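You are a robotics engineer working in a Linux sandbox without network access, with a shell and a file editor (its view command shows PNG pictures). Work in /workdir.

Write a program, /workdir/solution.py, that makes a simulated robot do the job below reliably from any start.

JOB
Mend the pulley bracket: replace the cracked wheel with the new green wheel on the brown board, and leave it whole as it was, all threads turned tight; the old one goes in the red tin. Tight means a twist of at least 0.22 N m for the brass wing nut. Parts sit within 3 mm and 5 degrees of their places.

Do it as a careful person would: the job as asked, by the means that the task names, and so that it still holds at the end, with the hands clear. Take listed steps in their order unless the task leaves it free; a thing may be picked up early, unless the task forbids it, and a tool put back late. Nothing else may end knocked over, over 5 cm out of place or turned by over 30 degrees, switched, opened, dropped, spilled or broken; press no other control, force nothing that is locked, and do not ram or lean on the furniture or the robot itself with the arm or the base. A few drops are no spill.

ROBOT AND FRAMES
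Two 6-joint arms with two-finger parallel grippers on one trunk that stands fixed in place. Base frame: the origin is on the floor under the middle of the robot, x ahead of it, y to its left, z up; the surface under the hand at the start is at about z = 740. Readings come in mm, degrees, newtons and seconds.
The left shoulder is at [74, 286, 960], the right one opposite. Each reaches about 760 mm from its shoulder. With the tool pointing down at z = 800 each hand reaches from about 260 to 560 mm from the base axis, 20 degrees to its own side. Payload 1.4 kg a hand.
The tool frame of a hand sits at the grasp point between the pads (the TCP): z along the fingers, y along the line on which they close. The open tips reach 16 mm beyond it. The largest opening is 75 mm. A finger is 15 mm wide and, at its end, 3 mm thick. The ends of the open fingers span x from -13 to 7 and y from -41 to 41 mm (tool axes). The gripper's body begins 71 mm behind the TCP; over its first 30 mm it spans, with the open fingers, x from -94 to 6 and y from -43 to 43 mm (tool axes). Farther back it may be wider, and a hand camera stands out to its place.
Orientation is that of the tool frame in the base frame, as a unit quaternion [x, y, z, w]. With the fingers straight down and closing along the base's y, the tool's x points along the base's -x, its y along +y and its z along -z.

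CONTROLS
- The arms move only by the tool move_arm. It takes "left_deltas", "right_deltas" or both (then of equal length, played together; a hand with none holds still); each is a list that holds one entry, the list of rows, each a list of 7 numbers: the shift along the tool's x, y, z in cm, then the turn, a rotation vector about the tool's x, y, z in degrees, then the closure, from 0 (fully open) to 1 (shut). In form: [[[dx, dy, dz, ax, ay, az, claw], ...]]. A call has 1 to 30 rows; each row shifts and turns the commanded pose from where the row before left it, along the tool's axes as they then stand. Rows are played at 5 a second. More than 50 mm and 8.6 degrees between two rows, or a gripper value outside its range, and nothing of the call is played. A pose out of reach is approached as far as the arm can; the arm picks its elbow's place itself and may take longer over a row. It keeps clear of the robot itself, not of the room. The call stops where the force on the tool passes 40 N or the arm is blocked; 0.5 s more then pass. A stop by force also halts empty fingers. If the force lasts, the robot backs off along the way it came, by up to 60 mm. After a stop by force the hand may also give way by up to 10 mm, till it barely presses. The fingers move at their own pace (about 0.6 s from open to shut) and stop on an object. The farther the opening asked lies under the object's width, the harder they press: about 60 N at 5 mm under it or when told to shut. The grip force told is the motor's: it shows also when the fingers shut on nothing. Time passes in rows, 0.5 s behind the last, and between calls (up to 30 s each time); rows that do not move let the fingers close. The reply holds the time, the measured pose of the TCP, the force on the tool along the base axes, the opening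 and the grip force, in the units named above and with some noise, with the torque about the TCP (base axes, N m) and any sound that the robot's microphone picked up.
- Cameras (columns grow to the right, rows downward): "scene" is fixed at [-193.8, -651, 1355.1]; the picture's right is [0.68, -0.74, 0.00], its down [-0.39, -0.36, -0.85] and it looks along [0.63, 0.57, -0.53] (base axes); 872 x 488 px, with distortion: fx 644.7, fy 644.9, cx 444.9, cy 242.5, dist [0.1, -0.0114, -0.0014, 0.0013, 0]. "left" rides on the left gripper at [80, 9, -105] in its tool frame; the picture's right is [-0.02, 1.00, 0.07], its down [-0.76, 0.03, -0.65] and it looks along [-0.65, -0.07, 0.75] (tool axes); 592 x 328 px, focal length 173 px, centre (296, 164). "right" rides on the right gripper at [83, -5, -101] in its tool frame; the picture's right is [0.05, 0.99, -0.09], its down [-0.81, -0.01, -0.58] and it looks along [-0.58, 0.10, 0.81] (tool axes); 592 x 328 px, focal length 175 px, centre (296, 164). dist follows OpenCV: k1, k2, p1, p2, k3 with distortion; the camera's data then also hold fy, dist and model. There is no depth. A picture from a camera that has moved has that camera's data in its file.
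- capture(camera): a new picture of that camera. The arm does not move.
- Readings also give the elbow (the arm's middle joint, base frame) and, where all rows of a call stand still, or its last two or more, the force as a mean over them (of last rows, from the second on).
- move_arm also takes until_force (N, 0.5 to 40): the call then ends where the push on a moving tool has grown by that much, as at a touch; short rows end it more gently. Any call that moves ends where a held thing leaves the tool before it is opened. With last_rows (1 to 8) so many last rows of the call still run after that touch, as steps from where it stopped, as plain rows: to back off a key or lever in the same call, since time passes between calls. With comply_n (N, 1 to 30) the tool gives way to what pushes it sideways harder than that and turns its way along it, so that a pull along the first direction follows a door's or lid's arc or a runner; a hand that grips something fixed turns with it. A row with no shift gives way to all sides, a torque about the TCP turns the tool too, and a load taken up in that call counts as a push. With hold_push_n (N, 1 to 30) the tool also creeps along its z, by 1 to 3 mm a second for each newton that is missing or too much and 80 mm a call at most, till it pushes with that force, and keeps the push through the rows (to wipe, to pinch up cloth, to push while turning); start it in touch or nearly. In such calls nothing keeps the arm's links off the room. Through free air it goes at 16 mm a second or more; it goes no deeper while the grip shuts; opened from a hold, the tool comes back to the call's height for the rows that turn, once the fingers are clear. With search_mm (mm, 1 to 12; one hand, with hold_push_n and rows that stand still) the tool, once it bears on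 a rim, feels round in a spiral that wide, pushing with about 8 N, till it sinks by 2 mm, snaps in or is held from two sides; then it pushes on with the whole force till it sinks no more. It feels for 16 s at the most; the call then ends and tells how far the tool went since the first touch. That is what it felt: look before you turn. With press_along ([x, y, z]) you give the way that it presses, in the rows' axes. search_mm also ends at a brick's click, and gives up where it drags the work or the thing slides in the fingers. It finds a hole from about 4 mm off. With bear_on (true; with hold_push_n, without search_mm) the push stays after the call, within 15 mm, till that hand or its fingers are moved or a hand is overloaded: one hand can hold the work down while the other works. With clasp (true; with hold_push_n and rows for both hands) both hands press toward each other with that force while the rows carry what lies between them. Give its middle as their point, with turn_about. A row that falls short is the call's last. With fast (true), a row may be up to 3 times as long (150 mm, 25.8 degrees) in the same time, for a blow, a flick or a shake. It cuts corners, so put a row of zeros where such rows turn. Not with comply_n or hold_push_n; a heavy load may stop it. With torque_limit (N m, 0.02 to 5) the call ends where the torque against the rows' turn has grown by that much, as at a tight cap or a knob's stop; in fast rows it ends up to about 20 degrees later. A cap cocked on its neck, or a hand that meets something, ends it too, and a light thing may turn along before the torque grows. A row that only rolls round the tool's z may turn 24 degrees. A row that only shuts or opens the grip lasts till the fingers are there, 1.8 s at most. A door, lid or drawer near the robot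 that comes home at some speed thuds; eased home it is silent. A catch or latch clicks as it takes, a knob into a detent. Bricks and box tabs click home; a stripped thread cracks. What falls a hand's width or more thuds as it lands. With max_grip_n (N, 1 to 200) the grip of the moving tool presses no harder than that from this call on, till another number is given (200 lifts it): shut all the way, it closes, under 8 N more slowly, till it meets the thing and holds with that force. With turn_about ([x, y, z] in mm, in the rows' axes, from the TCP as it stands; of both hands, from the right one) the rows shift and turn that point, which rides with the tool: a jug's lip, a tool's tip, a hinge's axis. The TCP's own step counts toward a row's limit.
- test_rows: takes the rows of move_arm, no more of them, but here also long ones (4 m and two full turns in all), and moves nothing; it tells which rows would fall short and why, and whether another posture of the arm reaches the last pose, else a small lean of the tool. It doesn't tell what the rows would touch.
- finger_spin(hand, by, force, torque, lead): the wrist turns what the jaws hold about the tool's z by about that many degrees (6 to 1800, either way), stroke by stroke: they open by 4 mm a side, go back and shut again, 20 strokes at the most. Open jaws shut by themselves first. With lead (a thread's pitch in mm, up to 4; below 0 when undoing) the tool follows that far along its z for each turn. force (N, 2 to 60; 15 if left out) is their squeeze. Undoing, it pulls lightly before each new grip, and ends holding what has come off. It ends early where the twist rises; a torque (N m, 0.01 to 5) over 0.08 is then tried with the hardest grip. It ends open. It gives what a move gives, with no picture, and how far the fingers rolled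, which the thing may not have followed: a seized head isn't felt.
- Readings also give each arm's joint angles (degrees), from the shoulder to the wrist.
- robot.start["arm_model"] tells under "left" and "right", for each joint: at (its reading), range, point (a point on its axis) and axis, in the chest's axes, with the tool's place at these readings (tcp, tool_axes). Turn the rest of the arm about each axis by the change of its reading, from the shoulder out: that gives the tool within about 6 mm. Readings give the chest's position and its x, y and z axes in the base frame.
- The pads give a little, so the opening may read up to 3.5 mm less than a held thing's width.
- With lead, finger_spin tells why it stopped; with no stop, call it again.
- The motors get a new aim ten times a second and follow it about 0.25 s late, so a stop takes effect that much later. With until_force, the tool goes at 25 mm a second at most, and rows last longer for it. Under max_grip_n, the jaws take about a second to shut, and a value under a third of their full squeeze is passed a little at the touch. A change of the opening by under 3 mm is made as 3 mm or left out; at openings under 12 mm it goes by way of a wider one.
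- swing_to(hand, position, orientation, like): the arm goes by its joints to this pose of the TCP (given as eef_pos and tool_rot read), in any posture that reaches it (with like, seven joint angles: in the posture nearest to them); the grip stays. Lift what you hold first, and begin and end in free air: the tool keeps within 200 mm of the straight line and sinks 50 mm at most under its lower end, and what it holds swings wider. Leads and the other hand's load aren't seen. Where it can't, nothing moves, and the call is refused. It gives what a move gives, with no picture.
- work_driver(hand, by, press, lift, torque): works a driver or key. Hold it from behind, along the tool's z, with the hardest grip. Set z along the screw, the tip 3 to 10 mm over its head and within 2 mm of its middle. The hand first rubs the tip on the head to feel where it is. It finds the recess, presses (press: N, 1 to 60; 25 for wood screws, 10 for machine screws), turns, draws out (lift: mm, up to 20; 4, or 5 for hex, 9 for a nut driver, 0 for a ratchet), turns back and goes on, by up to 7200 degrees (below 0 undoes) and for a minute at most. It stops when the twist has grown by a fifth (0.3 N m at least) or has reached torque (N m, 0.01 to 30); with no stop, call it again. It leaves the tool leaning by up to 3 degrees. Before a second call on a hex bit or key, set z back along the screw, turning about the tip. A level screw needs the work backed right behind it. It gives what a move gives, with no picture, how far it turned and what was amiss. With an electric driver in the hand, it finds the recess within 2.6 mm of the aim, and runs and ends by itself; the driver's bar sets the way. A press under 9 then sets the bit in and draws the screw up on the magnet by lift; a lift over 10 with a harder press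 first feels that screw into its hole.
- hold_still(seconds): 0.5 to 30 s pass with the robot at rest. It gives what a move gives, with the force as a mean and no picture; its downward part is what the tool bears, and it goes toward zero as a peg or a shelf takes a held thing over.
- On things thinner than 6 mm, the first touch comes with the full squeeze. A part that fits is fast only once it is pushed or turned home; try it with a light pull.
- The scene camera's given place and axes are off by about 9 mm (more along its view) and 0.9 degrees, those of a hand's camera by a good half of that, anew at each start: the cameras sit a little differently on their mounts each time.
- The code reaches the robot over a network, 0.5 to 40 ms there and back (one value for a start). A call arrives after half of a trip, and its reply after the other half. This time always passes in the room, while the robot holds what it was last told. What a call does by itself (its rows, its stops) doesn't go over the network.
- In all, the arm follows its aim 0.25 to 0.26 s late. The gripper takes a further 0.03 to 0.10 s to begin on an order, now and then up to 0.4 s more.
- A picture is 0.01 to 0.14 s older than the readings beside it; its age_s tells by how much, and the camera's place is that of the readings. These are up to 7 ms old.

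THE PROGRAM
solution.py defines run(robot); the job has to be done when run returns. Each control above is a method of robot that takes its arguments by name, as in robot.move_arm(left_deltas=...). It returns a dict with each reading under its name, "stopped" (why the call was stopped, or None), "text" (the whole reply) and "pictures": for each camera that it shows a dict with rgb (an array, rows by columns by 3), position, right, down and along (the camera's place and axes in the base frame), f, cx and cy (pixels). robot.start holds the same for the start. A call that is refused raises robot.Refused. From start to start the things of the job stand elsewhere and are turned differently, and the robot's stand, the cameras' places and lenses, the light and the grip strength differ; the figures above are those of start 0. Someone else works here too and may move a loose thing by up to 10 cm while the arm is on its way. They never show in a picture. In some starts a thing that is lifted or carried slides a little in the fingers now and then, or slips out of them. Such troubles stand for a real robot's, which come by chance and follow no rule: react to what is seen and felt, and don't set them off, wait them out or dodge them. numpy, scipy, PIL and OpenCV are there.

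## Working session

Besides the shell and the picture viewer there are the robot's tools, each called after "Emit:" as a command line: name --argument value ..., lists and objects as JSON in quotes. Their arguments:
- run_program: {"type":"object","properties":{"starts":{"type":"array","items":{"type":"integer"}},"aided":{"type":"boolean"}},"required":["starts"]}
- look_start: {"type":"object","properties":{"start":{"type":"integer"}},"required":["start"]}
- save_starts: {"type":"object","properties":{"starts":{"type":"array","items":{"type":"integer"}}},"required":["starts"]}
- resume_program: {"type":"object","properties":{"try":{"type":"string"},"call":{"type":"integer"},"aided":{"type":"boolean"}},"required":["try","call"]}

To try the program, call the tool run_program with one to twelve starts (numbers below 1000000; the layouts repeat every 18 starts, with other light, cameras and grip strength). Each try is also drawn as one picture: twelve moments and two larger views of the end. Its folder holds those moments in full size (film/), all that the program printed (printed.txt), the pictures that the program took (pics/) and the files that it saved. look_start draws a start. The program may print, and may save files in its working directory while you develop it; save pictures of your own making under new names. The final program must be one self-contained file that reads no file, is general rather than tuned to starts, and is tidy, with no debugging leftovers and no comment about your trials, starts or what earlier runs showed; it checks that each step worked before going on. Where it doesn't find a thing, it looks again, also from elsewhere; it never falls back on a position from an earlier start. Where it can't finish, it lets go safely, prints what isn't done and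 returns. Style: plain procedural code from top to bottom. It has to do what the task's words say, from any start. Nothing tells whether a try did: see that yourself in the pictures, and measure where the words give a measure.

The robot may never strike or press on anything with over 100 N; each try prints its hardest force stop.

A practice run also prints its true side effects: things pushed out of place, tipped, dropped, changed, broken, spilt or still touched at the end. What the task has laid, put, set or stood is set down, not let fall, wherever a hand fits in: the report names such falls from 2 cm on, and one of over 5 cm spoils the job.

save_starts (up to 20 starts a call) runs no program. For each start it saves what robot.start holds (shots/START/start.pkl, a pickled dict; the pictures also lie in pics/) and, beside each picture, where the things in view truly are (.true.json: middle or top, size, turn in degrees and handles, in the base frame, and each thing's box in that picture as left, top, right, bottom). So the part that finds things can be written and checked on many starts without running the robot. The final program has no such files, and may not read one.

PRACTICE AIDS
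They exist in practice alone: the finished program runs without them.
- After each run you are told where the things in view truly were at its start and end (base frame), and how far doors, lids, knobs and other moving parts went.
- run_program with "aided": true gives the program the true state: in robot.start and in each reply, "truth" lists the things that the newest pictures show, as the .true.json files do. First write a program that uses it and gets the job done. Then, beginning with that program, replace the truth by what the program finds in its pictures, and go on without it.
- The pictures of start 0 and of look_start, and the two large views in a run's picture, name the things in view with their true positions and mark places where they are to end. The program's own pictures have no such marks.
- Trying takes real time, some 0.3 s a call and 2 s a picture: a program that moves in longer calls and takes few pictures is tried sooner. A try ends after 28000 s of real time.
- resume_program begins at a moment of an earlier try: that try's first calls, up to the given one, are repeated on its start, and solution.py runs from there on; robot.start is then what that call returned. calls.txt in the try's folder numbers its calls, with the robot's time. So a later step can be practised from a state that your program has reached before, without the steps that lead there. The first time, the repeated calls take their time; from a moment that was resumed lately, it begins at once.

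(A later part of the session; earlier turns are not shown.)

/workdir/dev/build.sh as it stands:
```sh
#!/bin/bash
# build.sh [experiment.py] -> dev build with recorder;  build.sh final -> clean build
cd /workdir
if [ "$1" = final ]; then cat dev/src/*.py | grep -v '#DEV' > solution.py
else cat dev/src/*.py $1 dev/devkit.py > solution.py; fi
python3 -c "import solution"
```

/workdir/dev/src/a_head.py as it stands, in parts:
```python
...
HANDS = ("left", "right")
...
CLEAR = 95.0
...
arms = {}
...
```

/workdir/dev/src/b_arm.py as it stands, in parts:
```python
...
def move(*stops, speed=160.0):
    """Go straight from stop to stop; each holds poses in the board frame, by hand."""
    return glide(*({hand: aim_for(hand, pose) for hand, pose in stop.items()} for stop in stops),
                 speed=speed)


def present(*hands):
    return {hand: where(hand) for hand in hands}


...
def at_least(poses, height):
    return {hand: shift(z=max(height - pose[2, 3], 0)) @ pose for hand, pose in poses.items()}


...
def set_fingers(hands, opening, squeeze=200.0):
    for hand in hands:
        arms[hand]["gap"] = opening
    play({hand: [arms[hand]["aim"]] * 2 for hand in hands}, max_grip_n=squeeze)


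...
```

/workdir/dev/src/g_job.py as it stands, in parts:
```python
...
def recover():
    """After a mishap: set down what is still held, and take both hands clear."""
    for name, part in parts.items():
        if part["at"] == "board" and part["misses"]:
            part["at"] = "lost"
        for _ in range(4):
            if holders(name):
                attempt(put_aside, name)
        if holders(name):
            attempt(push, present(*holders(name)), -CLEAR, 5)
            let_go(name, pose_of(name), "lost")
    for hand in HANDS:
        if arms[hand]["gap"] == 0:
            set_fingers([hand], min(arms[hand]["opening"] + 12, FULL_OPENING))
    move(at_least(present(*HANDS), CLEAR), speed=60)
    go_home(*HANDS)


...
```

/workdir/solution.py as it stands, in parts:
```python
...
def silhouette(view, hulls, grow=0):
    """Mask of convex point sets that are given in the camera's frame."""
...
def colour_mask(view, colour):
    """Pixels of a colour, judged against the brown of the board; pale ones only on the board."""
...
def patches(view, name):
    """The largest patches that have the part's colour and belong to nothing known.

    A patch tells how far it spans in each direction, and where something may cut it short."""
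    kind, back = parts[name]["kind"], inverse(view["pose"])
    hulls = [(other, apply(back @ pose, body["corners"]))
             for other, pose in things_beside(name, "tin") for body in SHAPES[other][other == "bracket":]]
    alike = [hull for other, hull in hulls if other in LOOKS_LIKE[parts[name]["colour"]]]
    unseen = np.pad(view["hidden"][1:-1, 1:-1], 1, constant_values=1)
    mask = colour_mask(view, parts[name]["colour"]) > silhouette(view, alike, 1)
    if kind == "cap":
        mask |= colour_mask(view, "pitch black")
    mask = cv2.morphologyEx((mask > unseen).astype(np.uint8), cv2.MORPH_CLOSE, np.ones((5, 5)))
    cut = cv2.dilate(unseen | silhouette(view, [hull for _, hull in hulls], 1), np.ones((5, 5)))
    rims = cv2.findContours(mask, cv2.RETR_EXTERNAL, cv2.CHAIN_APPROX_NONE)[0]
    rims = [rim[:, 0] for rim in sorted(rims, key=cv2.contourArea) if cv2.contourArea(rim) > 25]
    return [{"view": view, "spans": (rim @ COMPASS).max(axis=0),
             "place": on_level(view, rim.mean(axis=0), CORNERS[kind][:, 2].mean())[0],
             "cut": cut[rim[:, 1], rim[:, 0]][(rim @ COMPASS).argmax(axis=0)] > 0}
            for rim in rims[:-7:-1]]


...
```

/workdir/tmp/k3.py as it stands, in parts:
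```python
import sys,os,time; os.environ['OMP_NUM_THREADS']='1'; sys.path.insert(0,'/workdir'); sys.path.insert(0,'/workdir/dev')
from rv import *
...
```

Emit:
run_program --starts '[39,40,42,43]' --aided true

```text
start 39: the program ran to its end; ended at 654 s after 617 calls; force stops 0; side effects: none; picture: runs/026_start39/film.png
truly, at the start (base frame, mm): green wheel middle [508.0, 112.0, 754.0], turned -92.0 degrees; green wheel middle [506.0, 46.0, 754.0], turned -92.0 degrees; green wheel middle [382.0, -280.0, 748.0], turned 59.0 degrees; green wheel middle [502.0, -86.0, 754.0], turned -92.0 degrees; keeper bar middle [505.0, 13.0, 767.0], turned -92.0 degrees; brass wing nut middle [510.0, 168.0, 781.0], turned -92.0 degrees; thread cap middle [510.0, 168.0, 804.0], turned -92.0 degrees; brass wing nut middle [500.0, -142.0, 781.0], turned -92.0 degrees; thread cap middle [500.0, -142.0, 804.0], turned -92.0 degrees; cracked wheel middle [504.0, -20.0, 754.0], turned -92.0 degrees; red tin top [470.0, 347.0, 744.0], turned 0.0 degrees; red tin middle [470.0, 347.0, 755.0], turned 0.0 degrees; hall door middle [-26.0, -730.0, 991.0], turned to 0.0 degrees (shut 0.0, open 100.0)
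truly, at the end (base frame, mm): green wheel middle [508.0, 112.0, 754.0], turned -92.0 degrees; green wheel middle [505.0, 46.0, 754.0], turned -92.0 degrees; green wheel middle [382.0, -280.0, 748.0], turned 59.0 degrees; green wheel middle [501.0, -86.0, 754.0], turned -92.0 degrees; keeper bar middle [505.0, 13.0, 767.0], turned -92.0 degrees; brass wing nut middle [389.0, 152.0, 750.0], turned 157.0 degrees; thread cap middle [403.0, 215.0, 748.0], turned -104.0 degrees; brass wing nut middle [380.0, -118.0, 750.0], turned 31.0 degrees; thread cap middle [390.0, -183.0, 748.0], turned -70.0 degrees; cracked wheel middle [503.0, -20.0, 754.0], turned -92.0 degrees; red tin top [469.0, 347.0, 744.0], turned 0.0 degrees; red tin middle [469.0, 347.0, 755.0], turned 0.0 degrees; washing line bracket middle [504.0, 13.0, 775.0], turned -92.0 degrees; brown board middle [465.0, 14.0, 739.0], turned -92.0 degrees; pulley bracket leaflet middle [710.0, 22.0, 864.0], turned -92.0 degrees
truly, parts that move: hall door turns from 0 (shut) to 100 (open) degrees: 0 at the start, 0 to 0 on the way, 0 at the end

start 40: the program ran to its end; ended at 568 s after 506 calls; force stops 0; side effects: none; picture: runs/026_start40/film.png
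truly, at the start (base frame, mm): green wheel middle [536.0, 59.0, 770.0], turned -90.0 degrees; green wheel middle [536.0, -7.0, 770.0], turned -90.0 degrees; green wheel middle [473.0, -303.0, 764.0], turned -73.0 degrees; green wheel middle [536.0, -139.0, 770.0], turned -90.0 degrees; keeper bar middle [536.0, -40.0, 783.0], turned -90.0 degrees; brass wing nut middle [536.0, 115.0, 797.0], turned -90.0 degrees; thread cap middle [536.0, 115.0, 820.0], turned -90.0 degrees; brass wing nut middle [537.0, -195.0, 797.0], turned -90.0 degrees; thread cap middle [537.0, -195.0, 820.0], turned -90.0 degrees; cracked wheel middle [536.0, -73.0, 770.0], turned -90.0 degrees; red tin top [502.0, 317.0, 760.0], turned -158.0 degrees; washing line bracket middle [536.0, -40.0, 791.0], turned -90.0 degrees; hall door lever middle [319.0, -799.0, 1028.0], turned to -0.0 degrees (shut 0.0, open 40.0); brown board middle [496.0, -40.0, 755.0], turned -90.0 degrees; red tin middle [502.0, 317.0, 771.0], turned -158.0 degrees; hall door middle [31.0, -800.0, 1007.0], turned to 0.0 degrees (shut 0.0, open 100.0)
truly, at the end (base frame, mm): green wheel middle [535.0, 59.0, 770.0], turned -90.0 degrees; green wheel middle [536.0, -7.0, 770.0], turned -90.0 degrees; green wheel middle [473.0, -303.0, 764.0], turned -73.0 degrees; green wheel middle [536.0, -139.0, 770.0], turned -90.0 degrees; keeper bar middle [536.0, -39.0, 783.0], turned -89.0 degrees; brass wing nut middle [415.0, 95.0, 766.0], turned 152.0 degrees; thread cap middle [426.0, 157.0, 764.0], turned -111.0 degrees; brass wing nut middle [416.0, -174.0, 766.0], turned 20.0 degrees; thread cap middle [428.0, -239.0, 764.0], turned -81.0 degrees; cracked wheel middle [536.0, -73.0, 770.0], turned -90.0 degrees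; red tin middle [502.0, 318.0, 771.0], turned -158.0 degrees; washing line bracket middle [536.0, -40.0, 791.0], turned -90.0 degrees; brown board middle [496.0, -40.0, 755.0], turned -90.0 degrees; pulley bracket leaflet middle [740.0, -60.0, 880.0], turned -92.0 degrees
truly, parts that move: hall door lever turns from 0 (shut) to 40 (open) degrees: -0 at the start, -0 to -0 on the way, -0 at the end; hall door turns from 0 (shut) to 100 (open) degrees: 0 at the start, 0 to 0 on the way, 0 at the end

start 42: the program ran to its end; ended at 761 s after 725 calls; force stops 0; side effects: none; picture: runs/026_start42/film.png
truly, at the start (base frame, mm): green wheel middle [420.0, 265.0, 768.0], turned -76.0 degrees; green wheel middle [435.0, 201.0, 768.0], turned -76.0 degrees; green wheel middle [587.0, -78.0, 760.0], turned 26.0 degrees; green wheel middle [467.0, 73.0, 768.0], turned -76.0 degrees; keeper bar middle [443.0, 169.0, 782.0], turned -76.0 degrees; brass wing nut middle [407.0, 320.0, 796.0], turned -76.0 degrees; thread cap middle [407.0, 320.0, 819.0], turned -76.0 degrees; brass wing nut middle [480.0, 18.0, 796.0], turned -76.0 degrees; thread cap middle [480.0, 18.0, 819.0], turned -76.0 degrees; cracked wheel middle [451.0, 137.0, 768.0], turned -76.0 degrees; red tin top [331.0, 521.0, 758.0], turned 64.0 degrees; hall door lever middle [409.0, -620.0, 1027.0], turned to -0.0 degrees (shut 0.0, open 40.0); washing line bracket middle [443.0, 169.0, 789.0], turned -76.0 degrees; brown board middle [404.0, 160.0, 753.0], turned -76.0 degrees; red tin middle [331.0, 521.0, 769.0], turned 64.0 degrees; hall door middle [128.0, -688.0, 1005.0], turned to 0.0 degrees (shut 0.0, open 100.0)
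truly, at the end (base frame, mm): green wheel middle [420.0, 265.0, 768.0], turned -76.0 degrees; green wheel middle [436.0, 201.0, 768.0], turned -76.0 degrees; green wheel middle [588.0, -78.0, 760.0], turned 26.0 degrees; green wheel middle [467.0, 73.0, 768.0], turned -76.0 degrees; keeper bar middle [444.0, 168.0, 782.0], turned -76.0 degrees; brass wing nut middle [295.0, 273.0, 764.0], turned 174.0 degrees; thread cap middle [291.0, 337.0, 763.0], turned -81.0 degrees; brass wing nut middle [360.0, 12.0, 764.0], turned 46.0 degrees; thread cap middle [385.0, -48.0, 763.0], turned -52.0 degrees; cracked wheel middle [451.0, 137.0, 768.0], turned -76.0 degrees; red tin top [331.0, 520.0, 758.0], turned 64.0 degrees; red tin middle [331.0, 520.0, 769.0], turned 64.0 degrees; washing line bracket middle [443.0, 169.0, 789.0], turned -76.0 degrees; brown board middle [405.0, 160.0, 753.0], turned -76.0 degrees; pulley bracket leaflet middle [631.0, 218.0, 879.0], turned -75.0 degrees
truly, parts that move: hall door lever turns from 0 (shut) to 40 (open) degrees: -0 at the start, -0 to -0 on the way, -0 at the end; hall door turns from 0 (shut) to 100 (open) degrees: 0 at the start, 0 to 0 on the way, 0 at the end

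start 43: the program ran to its end; ended at 674 s after 662 calls; force stops 0; side effects: none; picture: runs/026_start43/film.png
truly, at the start (base frame, mm): green wheel middle [469.0, 52.0, 760.0], turned -92.0 degrees; green wheel middle [466.0, -14.0, 760.0], turned -92.0 degrees; green wheel middle [494.0, -427.0, 754.0], turned -2.0 degrees; green wheel middle [461.0, -146.0, 760.0], turned -92.0 degrees; keeper bar middle [465.0, -47.0, 773.0], turned -92.0 degrees; brass wing nut middle [471.0, 108.0, 787.0], turned -92.0 degrees; thread cap middle [471.0, 108.0, 810.0], turned -92.0 degrees; brass wing nut middle [459.0, -202.0, 787.0], turned -92.0 degrees; thread cap middle [459.0, -202.0, 810.0], turned -92.0 degrees; cracked wheel middle [463.0, -80.0, 760.0], turned -92.0 degrees; red tin top [460.0, 314.0, 750.0], turned 90.0 degrees; washing line bracket middle [465.0, -47.0, 781.0], turned -92.0 degrees; brown board middle [425.0, -45.0, 745.0], turned -92.0 degrees; red tin middle [460.0, 314.0, 761.0], turned 90.0 degrees; hall door middle [-72.0, -786.0, 997.0], turned to 0.0 degrees (shut 0.0, open 100.0)
truly, at the end (base frame, mm): green wheel middle [468.0, 52.0, 760.0], turned -92.0 degrees; green wheel middle [465.0, -14.0, 760.0], turned -92.0 degrees; green wheel middle [494.0, -427.0, 754.0], turned -2.0 degrees; green wheel middle [460.0, -145.0, 760.0], turned -92.0 degrees; keeper bar middle [465.0, -46.0, 773.0], turned -92.0 degrees; brass wing nut middle [349.0, 95.0, 756.0], turned 144.0 degrees; thread cap middle [363.0, 155.0, 754.0], turned -118.0 degrees; brass wing nut middle [340.0, -177.0, 756.0], turned 24.0 degrees; thread cap middle [349.0, -241.0, 754.0], turned -78.0 degrees; cracked wheel middle [463.0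, -80.0, 760.0], turned -92.0 degrees; red tin middle [459.0, 314.0, 761.0], turned 90.0 degrees; washing line bracket middle [464.0, -47.0, 781.0], turned -92.0 degrees; brown board middle [425.0, -45.0, 745.0], turned -92.0 degrees; pulley bracket leaflet middle [669.0, 8.0, 870.0], turned -94.0 degrees
truly, parts that move: hall door turns from 0 (shut) to 100 (open) degrees: 0 at the start, 0 to 0 on the way, 0 at the end
```

```bash
cd /workdir && for s in 39 40 42 43; do echo "== $s"; W=105 dev/lr 026_start$s 0 9999 'DROP|TROUBLE|>> .*stopped|examine' | awk '{k=$1; if(k!=p || $2!="DROP")print; p=k}' | sed -E 's/examine again ([0-9.]+) \[[^]]*\]/again \1/; s/(T[0-9]+) \[.*/\1/' | tr '\n' ';' | sed -E 's/\[\(\[//g; s/\]\)\]//g'; echo; done
```

```text
== 39
20 examine tin [-45. 334. 20.] 0.81 418 [-46.9 332.9 -0. ] y-178 t0 err [-1.1 0.2 -0. ] -0 T0;28 examine new wheel [-114. -297. 11.] 0.99 352 [-113.5 -296.3 0. ] y-158 t0 err [-0. 0.5 0. ] 0 T0;215 DROP l0 9 l[-14. 131. 108.] 0.00 -15.8, -5.5, 79. , -0.2, 3. ;219 again 0.98 y-0 t3 err [-0.1 0.7 0.9] -0 T3;324 DROP r4 8 l[-0. 130. 85.] 21.40 -1. , -0. , 68. , -0.2, 4. ;328 again 0.97 y-0 t5 err [0.2 0.7 0.8] 0 T4;342 DROP r1 3 l[-67. 130. 15.] 21.40 -67. , -0.2, 6. , -0.2, 1. ;346 again 0.99 y-0 t1 err [0.6 0.4 1.3] 0 T1;406 DROP l10 12 l[1. 130. 100.] 0.00 -2. , -1.1, 73. , 0.8, 2. ;410 again 0.98 y0 t2 err [0.9 0.4 1.6] -0 T2;533 DROP l0 1 l[1. 133. 63.] 0.00 -1. , -1. , 38. , 0.8, 4. ;537 again 0.99 y0 t3 err [0.5 -0.5 -0.2] -1 T4;548 DROP r0 8 l[-1. 131. 46.] 21.40 -1. , 1. , 35. , -0.2, 2. ;552 again 0.98 y0 t2 err [0.2 -0. 0.1] 0 T2;
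== 40
20 examine tin [-33. 357. 20.] 0.79 401 [-32.3 357.3 0. ] y-159 t0 err [1. 0.2 0. ] -1 T0;28 examine new wheel [-62. -263. 11.] 0.99 369 [-63.7 -263.2 0. ] y86 t0 err [0.6 -0.4 0. ] 0 T0;234 DROP l8 12 l[0. 132. 105.] 0.00 -3.5, 1. , 83. , -0.2, 1. ;238 again 0.96 y0 t1 err [1.1 -0.8 0.3] 0 T1;251 DROP l1 9 l[-45. 130. 111.] 0.00 -46.5, -0.8, 83. , -0.2, 1. ;255 again 0.97 y0 t2 err [0.9 -1.1 0.8] 0 T1;410 DROP l6 8 l[-0. 131. 111.] 0.00 -3.5, -1. , 81. , 0.8, 2. ;414 again 1.00 y0 t3 err [1. -0.2 0.9] -0 T2;
== 42
20 examine tin [-27. 368. 20.] 0.71 355 [-26.1 368.1 0. ] y-129 t0 err [0.5 -0.5 0. ] 0 T0;28 examine new wheel [94. -272. 3.] 0.90 254 [80. -274.1 -2.4] y117 t13 err [0.4 -0.3 -0.6] 0 T13;221 DROP r6 8 l[-69. 131. 22.] 21.80 -69.1, 1.3, 14. , -0.6, 2. ;225 again 1.00 y-0 t2 err [-0.3 -0.5 -0.1] 0 T2;291 DROP r11 12 l[1. 132. 86.] 21.80 0.2, 3. , 79. , -0.6, 1. ;295 again 0.99 y-0 t1 err [0. -1.1 -0.4] 0 T1;308 DROP l3 8 l[-65. 130. 94.] 0.00 -63.3, -4.3, 74. , -0.6, 1. ;312 again 0.98 y-1 t1 err [0.1 0.1 -0.4] 0 T1;432 DROP l0 1 l[-1. 133. 87.] 0.00 -0.7, -0.9, 65. , 0.4, 1. ;436 again 0.96 y0 t1 err [-0.1 -0.2 -0.6] -0 T1;522 DROP l1 9 l[-63. 132. 109.] 0.00 -60.6, -5.9, 83. , -0.6, 1. ;526 again 0.99 y-0 t1 err [-0.4 0.8 0.7] 0 T1;568 DROP r2 3 l[-65. 131. 15.] 21.80 -65. , 1.3, 7. , -0.6, 1. ;572 again 0.99 y-0 t1 err [-0.3 -0.3 0.5] 0 T1;638 DROP r9 12 l[-3. 132. 87.] 21.80 -3.2, 1.8, 80. , 0.4, 1. ;642 again 0.99 y-0 t1 err [0. -0.9 -0.3] -0 T1;654 DROP l3 4 l[-5. 131. 110.] 0.00 -2.7, -0.4, 89. , 0.4, 1. ;658 again 0.97 y0 t0 err [-0.4 -0.7 -0.5] -0 T1;
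== 43
20 examine tin [-19. 360. 20.] 0.67 326 [-18.3 360.4 0. ] y92 t0 err [0.7 -0.1 0. ] -0 T0;28 examine new wheel [47. -380. 11.] 0.99 352 [43.6 -378.6 -0. ] y-41 t0 err [-0.1 0. -0. ] 0 T0;240 DROP l0 1 l[1. 132. 85.] 0.00 0. , -1. , 66. , 0.2, 1. ;244 again 0.98 y0 t1 err [0.6 -0.1 0.1] -0 T1;328 DROP r1 8 l[-1. 132. 59.] 21.60 -2. , 0.9, 48. , 0.2, 3. ;332 again 0.99 y-0 t3 err [1. 0.1 0.3] -0 T3;395 DROP r5 12 l[-23. 133. 94.] 21.60 -23.2, 4.1, 87. , 0.2, 1. ;399 again 1.00 y0 t1 err [1.6 -0.7 0.6] 0 T1;415 DROP l0 1 l[-65. 130. 26.] 0.00 -67. , -0.6, 5. , 0.2, 1. ;419 again 0.99 y-0 t1 err [0.7 0.5 1. ] -0 T1;503 DROP l7 9 l[-66. 131. 36.] 0.00 -66. , -2.6, 11. , 0.2, 3. ;507 again 1.00 y-0 t3 err [0.4 -0.7 1.2] -0 T3;588 DROP l0 1 l[2. 130. 69.] 0.00 0. , -1. , 52. , 0.2, 1. ;592 again 0.94 y-0 t1 err [0.2 0.1 -0.3] -0 T1;
```

```bash
cd /workdir && python3 - <<'E'
import sys,re; sys.path.insert(0,'/workdir/dev'); from ed import *
sub('''        if arms[hand]["gap"] == 0:
            set_fingers([hand], min(''','''        if arms[hand]["opening"] > arms[hand]["gap"] + 2:
            set_fingers([hand], min(''')
sub('''    move(at_least(present(*HANDS), CLEAR), speed=60)''','''    move(present(*HANDS), at_least(present(*HANDS), CLEAR), speed=60)''')
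E
tail -n +10 dev/x3.py; dev/build.sh dev/x3.py; cat dev/ds.py | head -30
```

```text
_row_to=row_to; _lay=lay
def row_to(hand,aim):
    d=state.get('drop')
    if d and hand in d['hands']:
        p=to_board(hand,joints_for(hand,aim),arms[hand]['errors'])[:3,3]
        if length(p[:2]-d['from'][hand][:2])>d['at']: arms[hand]['gap']=d['gap']
    return _row_to(hand,aim)
def drop(name,place,one=False):
    poses=carrying_poses(name,place); hands=list(poses); rng=state['rng']
    D=length((poses[hands[0]]-where(hands[0]))[:2,3]); f=rng.uniform(0.02,0.98); hs=hands[:1] if one else hands
    state['drop']={'hands':hs,'from':{h:where(h)[:3,3] for h in hands},'at':f*D,'gap':GRASPS[parts[name]['kind']][1]+5}
    try: travel(at_least(poses,CLEAR))
    except Failed as e: note('cut',e)
    state['drop']=None
    if one: move(raised({h:where(h) for h in hs},15))
    set_fingers(hs,0,40)
    note('DROP',name,f,truth({'new wheel':'green wheel','cracked wheel':'cracked','bar':'keeper'}.get(name,parts[name]['kind'])))
    raise Failed('dropped')
def again(name,hand,k):
    state.setdefault('rng',np.random.default_rng(int(abs(np.prod(state['robot'].start['left_eef_pos'])))))
    if (name,k) not in state:
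        fetch(name,hand,(0,SIDE[hand]*155)); state[name,k]=1
        travel(carrying_poses(name,(0,SIDE[hand]*155,84))); drop(name,resting_place(name,hand))
    stow(name,hand); note('STOWED',name,told(name,pose_of(name)))
STEPS=STEPS[:1]+sum(([s]+[('again',again,s[2]+' '+s[1].__name__[-3:],s[2],k) for k in range(3)] for s in STEPS[1:5]),[])
"""ds.py RUN : one line per drop: where it landed, grips, troubles, outcome"""
import sys,glob,re
for d in sorted(glob.glob('/workdir/runs/%s*'%sys.argv[1])):
    cur=None; out=[]
    for l in open(d+'/log.txt',errors='ignore'):
        n=l[1:].split()[0] if l[0]=='[' else 0
        if '] DROP' in l:
            cur=dict(n=n,name=''.join(w[0] for w in l.split('DROP ')[1].split()[:2]),ex=[],g=0,t=0,d=0,ok='FAIL'); out.append(cur)
        if not cur: continue
        if '] examine' in l:
            m=re.search(r'\] (-?[\d.]+) (\d+) \[\s*(\S+)\s+(\S+)\s+(\S+)\s*\] y\S+ t(\d+)',l)
            if m and float(m[1])>0.6: cur['ex'].append(('(%d,%d,%d)'%tuple(float(m[k]) for k in(3,4,5)) if not cur['ex'] else '')+'t'+m[6])
        cur['g']+='] grip ' in l; cur['d']+='DRAG' in l; cur['t']+='TROUBLE' in l and 'dropped' not in l
        if 'STOWED' in l: cur['ok']=''; cur=None
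    print(d[-7:],' | '.join('%s %s%s%s%s %s'%(c['n'],c['name'],''.join(c['ex'][:4]),' tr%d'%c['t']*bool(c['t']),' drag%d'%c['d']*bool(c['d']),c['ok']) for c in out))
```

Emit:
run_program --starts '[41,44,47,49]' --aided true

```text
start 41: the program ran to its end; ended at 884 s after 666 calls; force stops 0; side effects: none; picture: runs/027_start41/film.png
truly, at the start (base frame, mm): green wheel middle [510.0, 110.0, 766.0], turned -84.0 degrees; green wheel middle [517.0, 45.0, 766.0], turned -84.0 degrees; green wheel middle [525.0, -279.0, 760.0], turned -47.0 degrees; green wheel middle [530.0, -87.0, 766.0], turned -84.0 degrees; keeper bar middle [520.0, 12.0, 780.0], turned -84.0 degrees; brass wing nut middle [505.0, 166.0, 794.0], turned -84.0 degrees; thread cap middle [505.0, 166.0, 816.0], turned -84.0 degrees; brass wing nut middle [536.0, -142.0, 794.0], turned -84.0 degrees; thread cap middle [536.0, -142.0, 816.0], turned -84.0 degrees; cracked wheel middle [524.0, -21.0, 766.0], turned -84.0 degrees; red tin top [451.0, 342.0, 756.0], turned -95.0 degrees; red tin middle [451.0, 342.0, 767.0], turned -95.0 degrees; hall door middle [90.0, -794.0, 1003.0], turned to 0.0 degrees (shut 0.0, open 100.0)
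truly, at the end (base frame, mm): green wheel middle [510.0, 110.0, 766.0], turned -84.0 degrees; green wheel middle [517.0, 45.0, 766.0], turned -84.0 degrees; green wheel middle [525.0, -279.0, 760.0], turned -47.0 degrees; green wheel middle [530.0, -87.0, 766.0], turned -84.0 degrees; keeper bar middle [520.0, 12.0, 780.0], turned -84.0 degrees; brass wing nut middle [372.0, 143.0, 762.0], turned -135.0 degrees; thread cap middle [413.0, 191.0, 761.0], turned 161.0 degrees; brass wing nut middle [415.0, -133.0, 762.0], turned 26.0 degrees; thread cap middle [432.0, -196.0, 761.0], turned -69.0 degrees; cracked wheel middle [523.0, -21.0, 766.0], turned -84.0 degrees; red tin top [450.0, 342.0, 756.0], turned -95.0 degrees; red tin middle [450.0, 342.0, 767.0], turned -95.0 degrees; washing line bracket middle [520.0, 12.0, 787.0], turned -84.0 degrees; brown board middle [480.0, 8.0, 751.0], turned -84.0 degrees; pulley bracket leaflet middle [731.0, -17.0, 877.0], turned -78.0 degrees
truly, parts that move: hall door turns from 0 (shut) to 100 (open) degrees: 0 at the start, 0 to 0 on the way, 0 at the end; hall door lever turns from 0 (shut) to 40 (open) degrees: -0 at the start, -0 to -0 on the way, -0 at the end

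start 44: the program ran to its end; ended at 2129 s after 1676 calls; force stops 0; side effects: none; picture: runs/027_start44/film.png
truly, at the start (base frame, mm): green wheel middle [455.0, 168.0, 768.0], turned -87.0 degrees; green wheel middle [458.0, 102.0, 768.0], turned -87.0 degrees; green wheel middle [479.0, -275.0, 762.0], turned 173.0 degrees; green wheel middle [464.0, -30.0, 768.0], turned -87.0 degrees; keeper bar middle [460.0, 69.0, 781.0], turned -87.0 degrees; brass wing nut middle [453.0, 224.0, 795.0], turned -87.0 degrees; thread cap middle [453.0, 224.0, 818.0], turned -87.0 degrees; brass wing nut middle [467.0, -86.0, 795.0], turned -87.0 degrees; thread cap middle [467.0, -86.0, 818.0], turned -87.0 degrees; cracked wheel middle [461.0, 36.0, 768.0], turned -87.0 degrees; red tin top [398.0, 396.0, 758.0], turned 101.0 degrees; hall door lever middle [274.0, -699.0, 1026.0], turned to -0.0 degrees (shut 0.0, open 40.0); washing line bracket middle [460.0, 69.0, 789.0], turned -87.0 degrees; brown board middle [420.0, 67.0, 753.0], turned -87.0 degrees; red tin middle [398.0, 396.0, 769.0], turned 101.0 degrees; hall door middle [-14.0, -712.0, 1005.0], turned to 0.0 degrees (shut 0.0, open 100.0)
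truly, at the end (base frame, mm): green wheel middle [455.0, 168.0, 768.0], turned -88.0 degrees; green wheel middle [458.0, 102.0, 768.0], turned -88.0 degrees; green wheel middle [479.0, -275.0, 762.0], turned 173.0 degrees; green wheel middle [463.0, -30.0, 768.0], turned -88.0 degrees; keeper bar middle [459.0, 69.0, 781.0], turned -88.0 degrees; brass wing nut middle [334.0, 198.0, 764.0], turned 160.0 degrees; thread cap middle [339.0, 264.0, 762.0], turned -107.0 degrees; brass wing nut middle [345.0, -70.0, 764.0], turned -140.0 degrees; thread cap middle [360.0, -132.0, 762.0], turned -55.0 degrees; cracked wheel middle [461.0, 36.0, 768.0], turned -88.0 degrees; red tin top [397.0, 396.0, 758.0], turned 101.0 degrees; red tin middle [397.0, 396.0, 769.0], turned 101.0 degrees; washing line bracket middle [459.0, 69.0, 789.0], turned -88.0 degrees; brown board middle [420.0, 67.0, 753.0], turned -87.0 degrees; pulley bracket leaflet middle [665.0, 93.0, 878.0], turned -93.0 degrees
truly, parts that move: hall door lever turns from 0 (shut) to 40 (open) degrees: -0 at the start, -0 to -0 on the way, -0 at the end; hall door turns from 0 (shut) to 100 (open) degrees: 0 at the start, 0 to 0 on the way, 0 at the end

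start 47: the program ran to its end; ended at 1348 s after 1028 calls; force stops 0; side effects: none; picture: runs/027_start47/film.png
truly, at the start (base frame, mm): green wheel middle [484.0, 6.0, 769.0], turned -103.0 degrees; green wheel middle [470.0, -58.0, 769.0], turned -103.0 degrees; green wheel middle [321.0, -408.0, 763.0], turned 89.0 degrees; green wheel middle [441.0, -187.0, 769.0], turned -103.0 degrees; keeper bar middle [462.0, -91.0, 783.0], turned -103.0 degrees; brass wing nut middle [496.0, 61.0, 797.0], turned -103.0 degrees; thread cap middle [496.0, 61.0, 820.0], turned -103.0 degrees; brass wing nut middle [429.0, -242.0, 797.0], turned -103.0 degrees; thread cap middle [429.0, -242.0, 820.0], turned -103.0 degrees; cracked wheel middle [455.0, -123.0, 769.0], turned -103.0 degrees; red tin top [534.0, 236.0, 759.0], turned -115.0 degrees; brown board middle [423.0, -82.0, 754.0], turned -103.0 degrees; washing line bracket middle [462.0, -91.0, 790.0], turned -103.0 degrees; red tin middle [534.0, 236.0, 770.0], turned -115.0 degrees; pulley bracket leaflet middle [659.0, -100.0, 880.0], turned -101.0 degrees
truly, at the end (base frame, mm): green wheel middle [484.0, 6.0, 769.0], turned -103.0 degrees; green wheel middle [469.0, -58.0, 769.0], turned -103.0 degrees; green wheel middle [321.0, -408.0, 763.0], turned 89.0 degrees; green wheel middle [440.0, -186.0, 769.0], turned -103.0 degrees; keeper bar middle [462.0, -90.0, 783.0], turned -103.0 degrees; brass wing nut middle [375.0, 68.0, 765.0], turned 136.0 degrees; brass wing nut middle [310.0, -208.0, 765.0], turned -14.0 degrees; thread cap middle [402.0, 125.0, 764.0], turned -143.0 degrees; cracked wheel middle [455.0, -122.0, 769.0], turned -103.0 degrees; red tin top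 [534.0, 237.0, 759.0], turned -115.0 degrees; red tin middle [534.0, 237.0, 770.0], turned -115.0 degrees; washing line bracket middle [462.0, -90.0, 790.0], turned -103.0 degrees; brown board middle [423.0, -82.0, 754.0], turned -103.0 degrees; pulley bracket leaflet middle [659.0, -100.0, 880.0], turned -101.0 degrees

start 49: the program ran to its end; ended at 1783 s after 1405 calls; force stops 4, the hardest at 43 N; side effects: none; picture: runs/027_start49/film.png
truly, at the start (base frame, mm): green wheel middle [519.0, 25.0, 772.0], turned -102.0 degrees; green wheel middle [505.0, -39.0, 772.0], turned -102.0 degrees; green wheel middle [426.0, -414.0, 766.0], turned 28.0 degrees; green wheel middle [477.0, -168.0, 772.0], turned -102.0 degrees; keeper bar middle [498.0, -71.0, 785.0], turned -102.0 degrees; brass wing nut middle [531.0, 80.0, 799.0], turned -102.0 degrees; thread cap middle [531.0, 80.0, 822.0], turned -102.0 degrees; brass wing nut middle [465.0, -223.0, 799.0], turned -102.0 degrees; thread cap middle [465.0, -223.0, 822.0], turned -102.0 degrees; cracked wheel middle [491.0, -104.0, 772.0], turned -102.0 degrees; red tin top [538.0, 250.0, 762.0], turned 2.0 degrees; red tin middle [538.0, 250.0, 773.0], turned 2.0 degrees
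truly, at the end (base frame, mm): green wheel middle [520.0, 26.0, 772.0], turned -102.0 degrees; green wheel middle [506.0, -39.0, 772.0], turned -102.0 degrees; green wheel middle [426.0, -414.0, 766.0], turned 28.0 degrees; green wheel middle [477.0, -167.0, 772.0], turned -102.0 degrees; keeper bar middle [499.0, -71.0, 785.0], turned -103.0 degrees; brass wing nut middle [505.0, 101.0, 769.0], turned 41.0 degrees; thread cap middle [436.0, 146.0, 766.0], turned -179.0 degrees; brass wing nut middle [351.0, -176.0, 768.0], turned 22.0 degrees; thread cap middle [350.0, -242.0, 766.0], turned -107.0 degrees; cracked wheel middle [491.0, -103.0, 772.0], turned -102.0 degrees; red tin middle [538.0, 250.0, 773.0], turned 2.0 degrees; washing line bracket middle [499.0, -71.0, 793.0], turned -102.0 degrees; brown board middle [459.0, -63.0, 757.0], turned -102.0 degrees; pulley bracket leaflet middle [691.0, -148.0, 882.0], turned -108.0 degrees
Gave up because a move was cut short.
Not done: again
```

```bash
cd /workdir && python3 dev/ds.py 027
```

```text
start41 79 rc(-40,-166,0)t0  | 120 rc(-96,-192,0)t0  | 142 rc(-63,-179,0)t0  | 222 lc(-111,177,17)t180t90t0  | 303 lc(-105,194,0)t0  | 326 lc(-89,189,0)t0  | 395 rn(-79,-142,0)t0  | 436 rn(-81,-144,0)t0  | 478 rn(-69,-145,0)t0  | 560 ln(-70,141,0)t0  | 600 ln(-95,140,0)t0  | 625 ln(-132,132,7)t90t0 
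start44 99 rc(-65,-183,0)t0  | 139 rc(-64,-182,0)t0  | 218 lc(-137,200,7)t90t90t90t90  | 369 lc(-111,142,17)t180t180t132t90  | 501 lc(-207,219,0)t90t0  | 587 rn(-75,-142,0)t0  | 630 rn(-82,-152,7)t90t0  | 684 rn(-75,-144,0)t0  | 781 ln(-86,124,12)t122t122t122t122 tr4  | 1562 ln(-84,116,12)t122t90t0  | 1646 ln(-54,146,0)t0 
start47 116 rc(-84,-187,0)t0  | 156 rc(-69,-176,17)t180t90t0  | 271 lc(-72,183,0)t0  | 313 lc(-211,177,0)t90t0  | 363 lc(-99,-207,0)t0t0 tr4  | 570 rn(-24,-35,15)t75t1 tr1  | 651 rn(-23,-35,8)t56t0  | 716 rn(-120,-129,7)t90t90t0 tr5  | 861 ln(-56,144,0)t0  | 902 ln(-43,128,12)t122t0t0 tr2  | 986 ln(-33,151,4)t33t0 
start49 77 rc(-102,-197,0)t0  | 100 rc(-171,-67,0)t90t90t90t126 tr4 drag2  | 326 rc(-63,-180,0)t0  | 411 lc(61,165,7)t90t90t90t90 tr3 drag3  | 595 lc(-36,176,7)t90t90t90t90 tr15 drag1  | 1011 lc(-47,167,0)t0t121t0 drag1  | 1131 rn(-65,-223,7)t90t0  | 1180 rn(-101,-137,0)t0  | 1203 rn(-74,-141,0)t0  | 1287 ln(-110,119,7)t90t0 tr3  | 1349 ln(-105,138,0)t0  | 1372 ln(-26,164,18)t137 tr5 FAIL
```

```bash
cd /workdir && R='DROP|DRAG|TROUBLE|>>|examine|\] grip |\] lay |STOWED'; echo 47; W=120 dev/lr 027_start47 360 520 "$R" | head -14; echo; W=120 dev/lr 027_start47 716 830 "$R" | head -20; echo 44; W=120 dev/lr 027_start44 781 1000 "$R" | head -16; echo 49;  W=120 dev/lr 027_start49 1372 1500 "$R|choose" | uniq | head -8
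```

```text
47
360 grip lcap 13.80 0.64 [-119.4 201.7 -0. ] y121 t0 err [-0.6 0.1 -0.5] -0 T0 [0.7 -0.1 -11.8]
363 DROP lcap 0.51 [([-100. , -208. , 9. , -167.5, 0. ]), ([-399.4, 127.3, -702. , -30.5, 90. ])]
379 examine lcap [-27. 196. 7.] 0.49 36 [-29.9 186.7 7.4] y120 t90 err [369.6 50.9 709.4] -0 T90
393 examine lcap [-42. 375. 7.] 0.22 54 [-46.5 340.7 30.4] y-92 t121 err [345.8 214.9 728. ] -0 T90
403 examine lcap [-27. 90. 7.] 0.00 0 
411 examine lcap [-9. 277. 7.] 0.12 51 [-70.6 239.8 100.4] y3 t48 err [333.2 107.9 808. ] 0 T90
417 examine lcap [88. 214. -1.] 0.00 0 
430 examine lcap [-102. -205. 6.] 1.00 70 [-99.4 -207.9 0. ] y-179 t0 err [0.6 0.1 -0.5] -0 T0
438 grip lcap 13.80 0.95 [-99.2 -208.3 -0. ] y-179 t0 err [0.8 -0.3 -0.5] -0 T0 [-0.2 0.2 -10.2]
439 >> rhand out of reach, approached as far as the arm can: row 16 (row 16: the arm would meet the other arm; short by 
439 !!TROUBLE a move was cut short
443 lay lcap [-107. -197.2 13.2] y-115 t0 err [0.6 -0.8 -0.3] -0 T0
462 grip lcap 13.80 0.71 [-107.4 -198.2 -0. ] y-115 t0 err [-0. -0.9 -0.5] -0 T0 [-0.1 -0.1 -11.2]
463 >> rhand out of reach, approached as far as the arm can: row 16 (row 16: the arm would meet the other arm; short by 

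716 DROP rnut 0.52 [([-113.2, -134.1, 8. , -37.5, 90. ]), ([0. , 155.2, 42. , -0.5, 0. ])]
728 examine rnut [-114. -133. 8.] 0.94 124 [-120.6 -129. 7.8] y54 t90 err [0.6 -0.8 -0.2] -89 T90
738 grip rnut 38.10 0.50 [-121. -129.7 7.8] y54 t90 err [0.1 -0.6 -0.2] -89 T90 [-11. 7.7 -0.9]
740 lay rnut [-124. -124.1 17.2] y-52 t41 err [1.1 -1.2 -0.2] 12 T41
744 lay rolled [-123.3 -115.2 5. ] y-53 t40 err [-0.6 0.1 -0.3] 11 T40
747 >> stopped in row 1 (rhand): the held thing lthe tool
747 !!TROUBLE a part slipped out of the fingers
750 !!TROUBLE the rnut slipped out of the fingers
753 !!TROUBLE the rnut slipped out of the fingers
756 !!TROUBLE the rnut slipped out of the fingers
759 !!TROUBLE the rnut slipped out of the fingers
779 examine rnut [-114. -143. 8.] 0.84 88 [-120.6 -147.7 7.8] y137 t90 err [0.3 -1. -0.2] -88 T90
792 grip rnut 38.40 0.89 [-120.5 -148.2 7.8] y135 t90 err [0.4 -0.6 -0.2] 90 T90 [-8.1 -8.3 -1.1]
794 lay rnut [-124.5 -141.9 18.6] y89 t25 err [0.8 0.3 0.6] 5 T25
799 lay rolled [-122. -144.1 4. ] y89 t24 err [0.7 -0.4 0.2] 4 T24
811 examine rnut [-119. -147. 12.] 0.95 103 [-123.4 -147.8 0. ] y88 t0 err [0.1 -0.1 0. ] -0 T0
811 STOWED rnut [-123.4 -147.8 0. ] y88 t0 err [0.1 -0.1 0. ] -0 T0
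44
781 DROP lnut 0.15 [([-121.2, -133.7, 10. , -52.6, 0. ]), ([-78.6, 121.7, 7. , 165.4, 121. ])]
793 examine lnut [-82. 122. 8.] 0.77 117 [-86.3 124. 12. ] y165 t122 err [0.5 0.1 -0.3] -0 T121
804 grip lnut 39.00 0.89 [-86.2 125.2 12. ] y165 t122 err [0.5 0.3 -0.3] -0 T122 [-9.4 2.5 5.7]
806 lay lnut [-130.7 127.6 20.7] y46 t77 err [1. 1. 0.9] -1 T77
809 lay rolled [-137.8 115.6 8.1] y44 t75 err [-0.8 -1.2 0.6] -5 T75
823 examine lnut [-127. 127. 8.] 0.74 121 [-130.7 122.3 12. ] y-131 t122 err [1.1 -0. -0.3] -0 T121
834 grip lnut 39.00 0.74 [-132.2 120.1 12. ] y-131 t122 err [-1.2 -0.3 -0.3] -0 T119 [-8.4 -8.6 3.3]
836 lay lnut [-123.5 120.8 17.6] y83 t68 err [-0.2 -0.7 -0.6] -6 T63
841 lay rolled [-120. 108. 7.3] y83 t67 err [-0.1 -1.3 0.2] -5 T62
855 examine lnut [-118. 126. 8.] 0.84 119 [-118. 120.2 12. ] y-89 t122 err [1.1 0.2 -0.3] -0 T121
866 grip lnut 39.00 0.85 [-118.1 119.8 12. ] y-89 t122 err [0.1 -0.2 -0.3] 0 T121 [0.1 -8.7 2.8]
868 lay lnut [-122.8 138. 19. ] y-58 t45 err [1.1 -0.7 -0. ] 1 T44
873 lay rolled [-129.1 149.9 5.7] y-59 t45 err [1.3 0.9 0.8] 1 T44
885 examine lnut [-119. 133. 8.] 0.82 130 [-122.5 137.9 12. ] y122 t122 err [0.2 0.2 -0.3] 1 T121
896 grip lnut 39.00 0.80 [-121.9 139.5 12. ] y123 t122 err [0.8 -0.1 -0.3] 2 T120 [-5.6 9.4 3.7]
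897 >> stopped in row 5 (lhand): the held thing lthe tool
49
1372 DROP lnut 0.14 [([-121.4, -133.4, 10. , 124.3, 0. ]), ([-29.9, 170. , 11. , 143.3, 139. ])]
1384 examine lnut [-32. 162. 8.] 0.79 154 [-26. 164.2 18.5] y-23 t137 err [-0.8 -0.9 0.2] 13 T139
1385 choose llnut 29 [(-8.5, -33, 45)]
1385 choose rlnut 0 []
1385 choose llnut 15 [(-10.6, -29, 40)]
1387 !!TROUBLE something lay under the fingers
1390 choose llnut 29 [(-8.5, -33, 45)]
1390 choose rlnut 0 []
```

```bash
cd /workdir && python3 - <<'E'
import sys,re; sys.path.insert(0,'/workdir/dev'); from ed import *
sub('''        mask |= colour_mask(view, "pitch black")
''','''        twins = [hull for other, hull in hulls if other == kind]
        mask |= colour_mask(view, "pitch black") > silhouette(view, twins, 3)
''')
E
dev/build.sh final; cat > dev/lint.py <<'E'
import ast,re,collections
s=open('/workdir/solution.py').read(); t=ast.parse(s); L=s.split('\n')
print(len(L),'lines',len(s),'chars')
loads=collections.Counter(n.id for n in ast.walk(t) if isinstance(n,ast.Name) and isinstance(n.ctx,ast.Load))
for n in t.body:
    names=[n.name] if isinstance(n,(ast.FunctionDef,ast.ClassDef)) else [x.id for x in ast.walk(n) if isinstance(x,ast.Name) and isinstance(x.ctx,ast.Store)] if isinstance(n,ast.Assign) else [a.asname or a.name for a in n.names] if isinstance(n,(ast.Import,ast.ImportFrom)) else []
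    for k in names:
        if not loads[k] and k!='run': print('unused',k)
    if isinstance(n,ast.FunctionDef):
        st={x.id for x in ast.walk(n) if isinstance(x,ast.Name) and isinstance(x.ctx,ast.Store)}|{a.arg for a in n.args.args}
        ld={x.id for x in ast.walk(n) if isinstance(x,ast.Name) and isinstance(x.ctx,ast.Load)}
        if st-ld-{'_'}: print('unused in',n.name,st-ld-{'_'})
import builtins,sys; sys.path.insert(0,'/workdir'); import solution
allst={x.id for x in ast.walk(t) if isinstance(x,ast.Name) and isinstance(x.ctx,ast.Store)}|{x.arg for x in ast.walk(t) if isinstance(x,ast.arg)}|{x.name for x in ast.walk(t) if isinstance(x,(ast.FunctionDef,ast.ExceptHandler))}
print('undefined',[k for k in loads if k not in allst and not hasattr(builtins,k) and not hasattr(solution,k)])
for i,l in enumerate(L):
    if len(l)>100: print(i+1,l)
    if l.startswith('# -----') and not (L[i-1]==L[i-2]=='' and L[i-3]): print('blank',i+1)
E
python3 dev/lint.py
```

```text
1800 lines 77928 chars
undefined []
blank 141
510             cv2.fillConvexPoly(mask, cv2.convexHull(project(view, points).round().astype(np.int32)), 1)
517     root = np.array([FINGER[6], FINGER[1], [8, 36, -66], [8, 0, -72], [-94, 0, -64], [-94, 28, -64]])
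blank 836
840     return tin["at"] == "board" and np.all(np.abs(apply(inverse(tin["pose"]), place)[:2]) < TIN_INSIDE)
899         for rim in cv2.findContours(np.uint8(glow > level), cv2.RETR_EXTERNAL, cv2.CHAIN_APPROX_NONE)[0]:
902                 radii = np.linalg.norm((rim[:, 0] - middle) @ turn("z", angle)[:2, :2] / size, axis=1)
933              for other, pose in things_beside(name, "tin") for body in SHAPES[other][other == "bracket":]]
1041             if off < 2 + CORNERS[kind].max() / 12 and all(length(place - old) > 20 for old in tried):
1077     fits = [fit_part([view], name, upright(0, SIDE[hand] * STUD_Y, z, yaw), (0.3, 0.3, 3, 0.5, 0.5, 15))
1290     """Set a held part down, feeling for the surface; one that still leans is rolled over its edge."""
1322     options = [hand_pose(place, yaw, lean) for yaw in (0, 30, -30, 60, -60) for lean in (15, 30, 40, 0)]
1373     aside = [(0, 0), (0, 0)] + [r * turn("z", a)[:2, 0] for r in (1.5, 3) for a in range(0, 360, 60)]
1497     path = [(angle, z + 22) for angle in np.linspace(now, start, int(abs(start - now) / 23.5) + 2)[1:]]
1499     path += [(angle, z) for angle in np.linspace(start, end, min(int(abs(end - start) / step) + 2, 27 - len(path)))]
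1694             travel({hand: hand_pose(np.multiply(place, [1, SIDE[hand], 1]), SIDE[hand] * yaw, lean)})
1696             tops = np.array([[(-19, y + along, WHEEL_SEAT + 16) for along in (-8, 0, 8)] for y in AXLES])
1697             greens.append(sample(green_mask(view).astype(np.float32), pixels_of(view, tops)).mean(axis=1))
```

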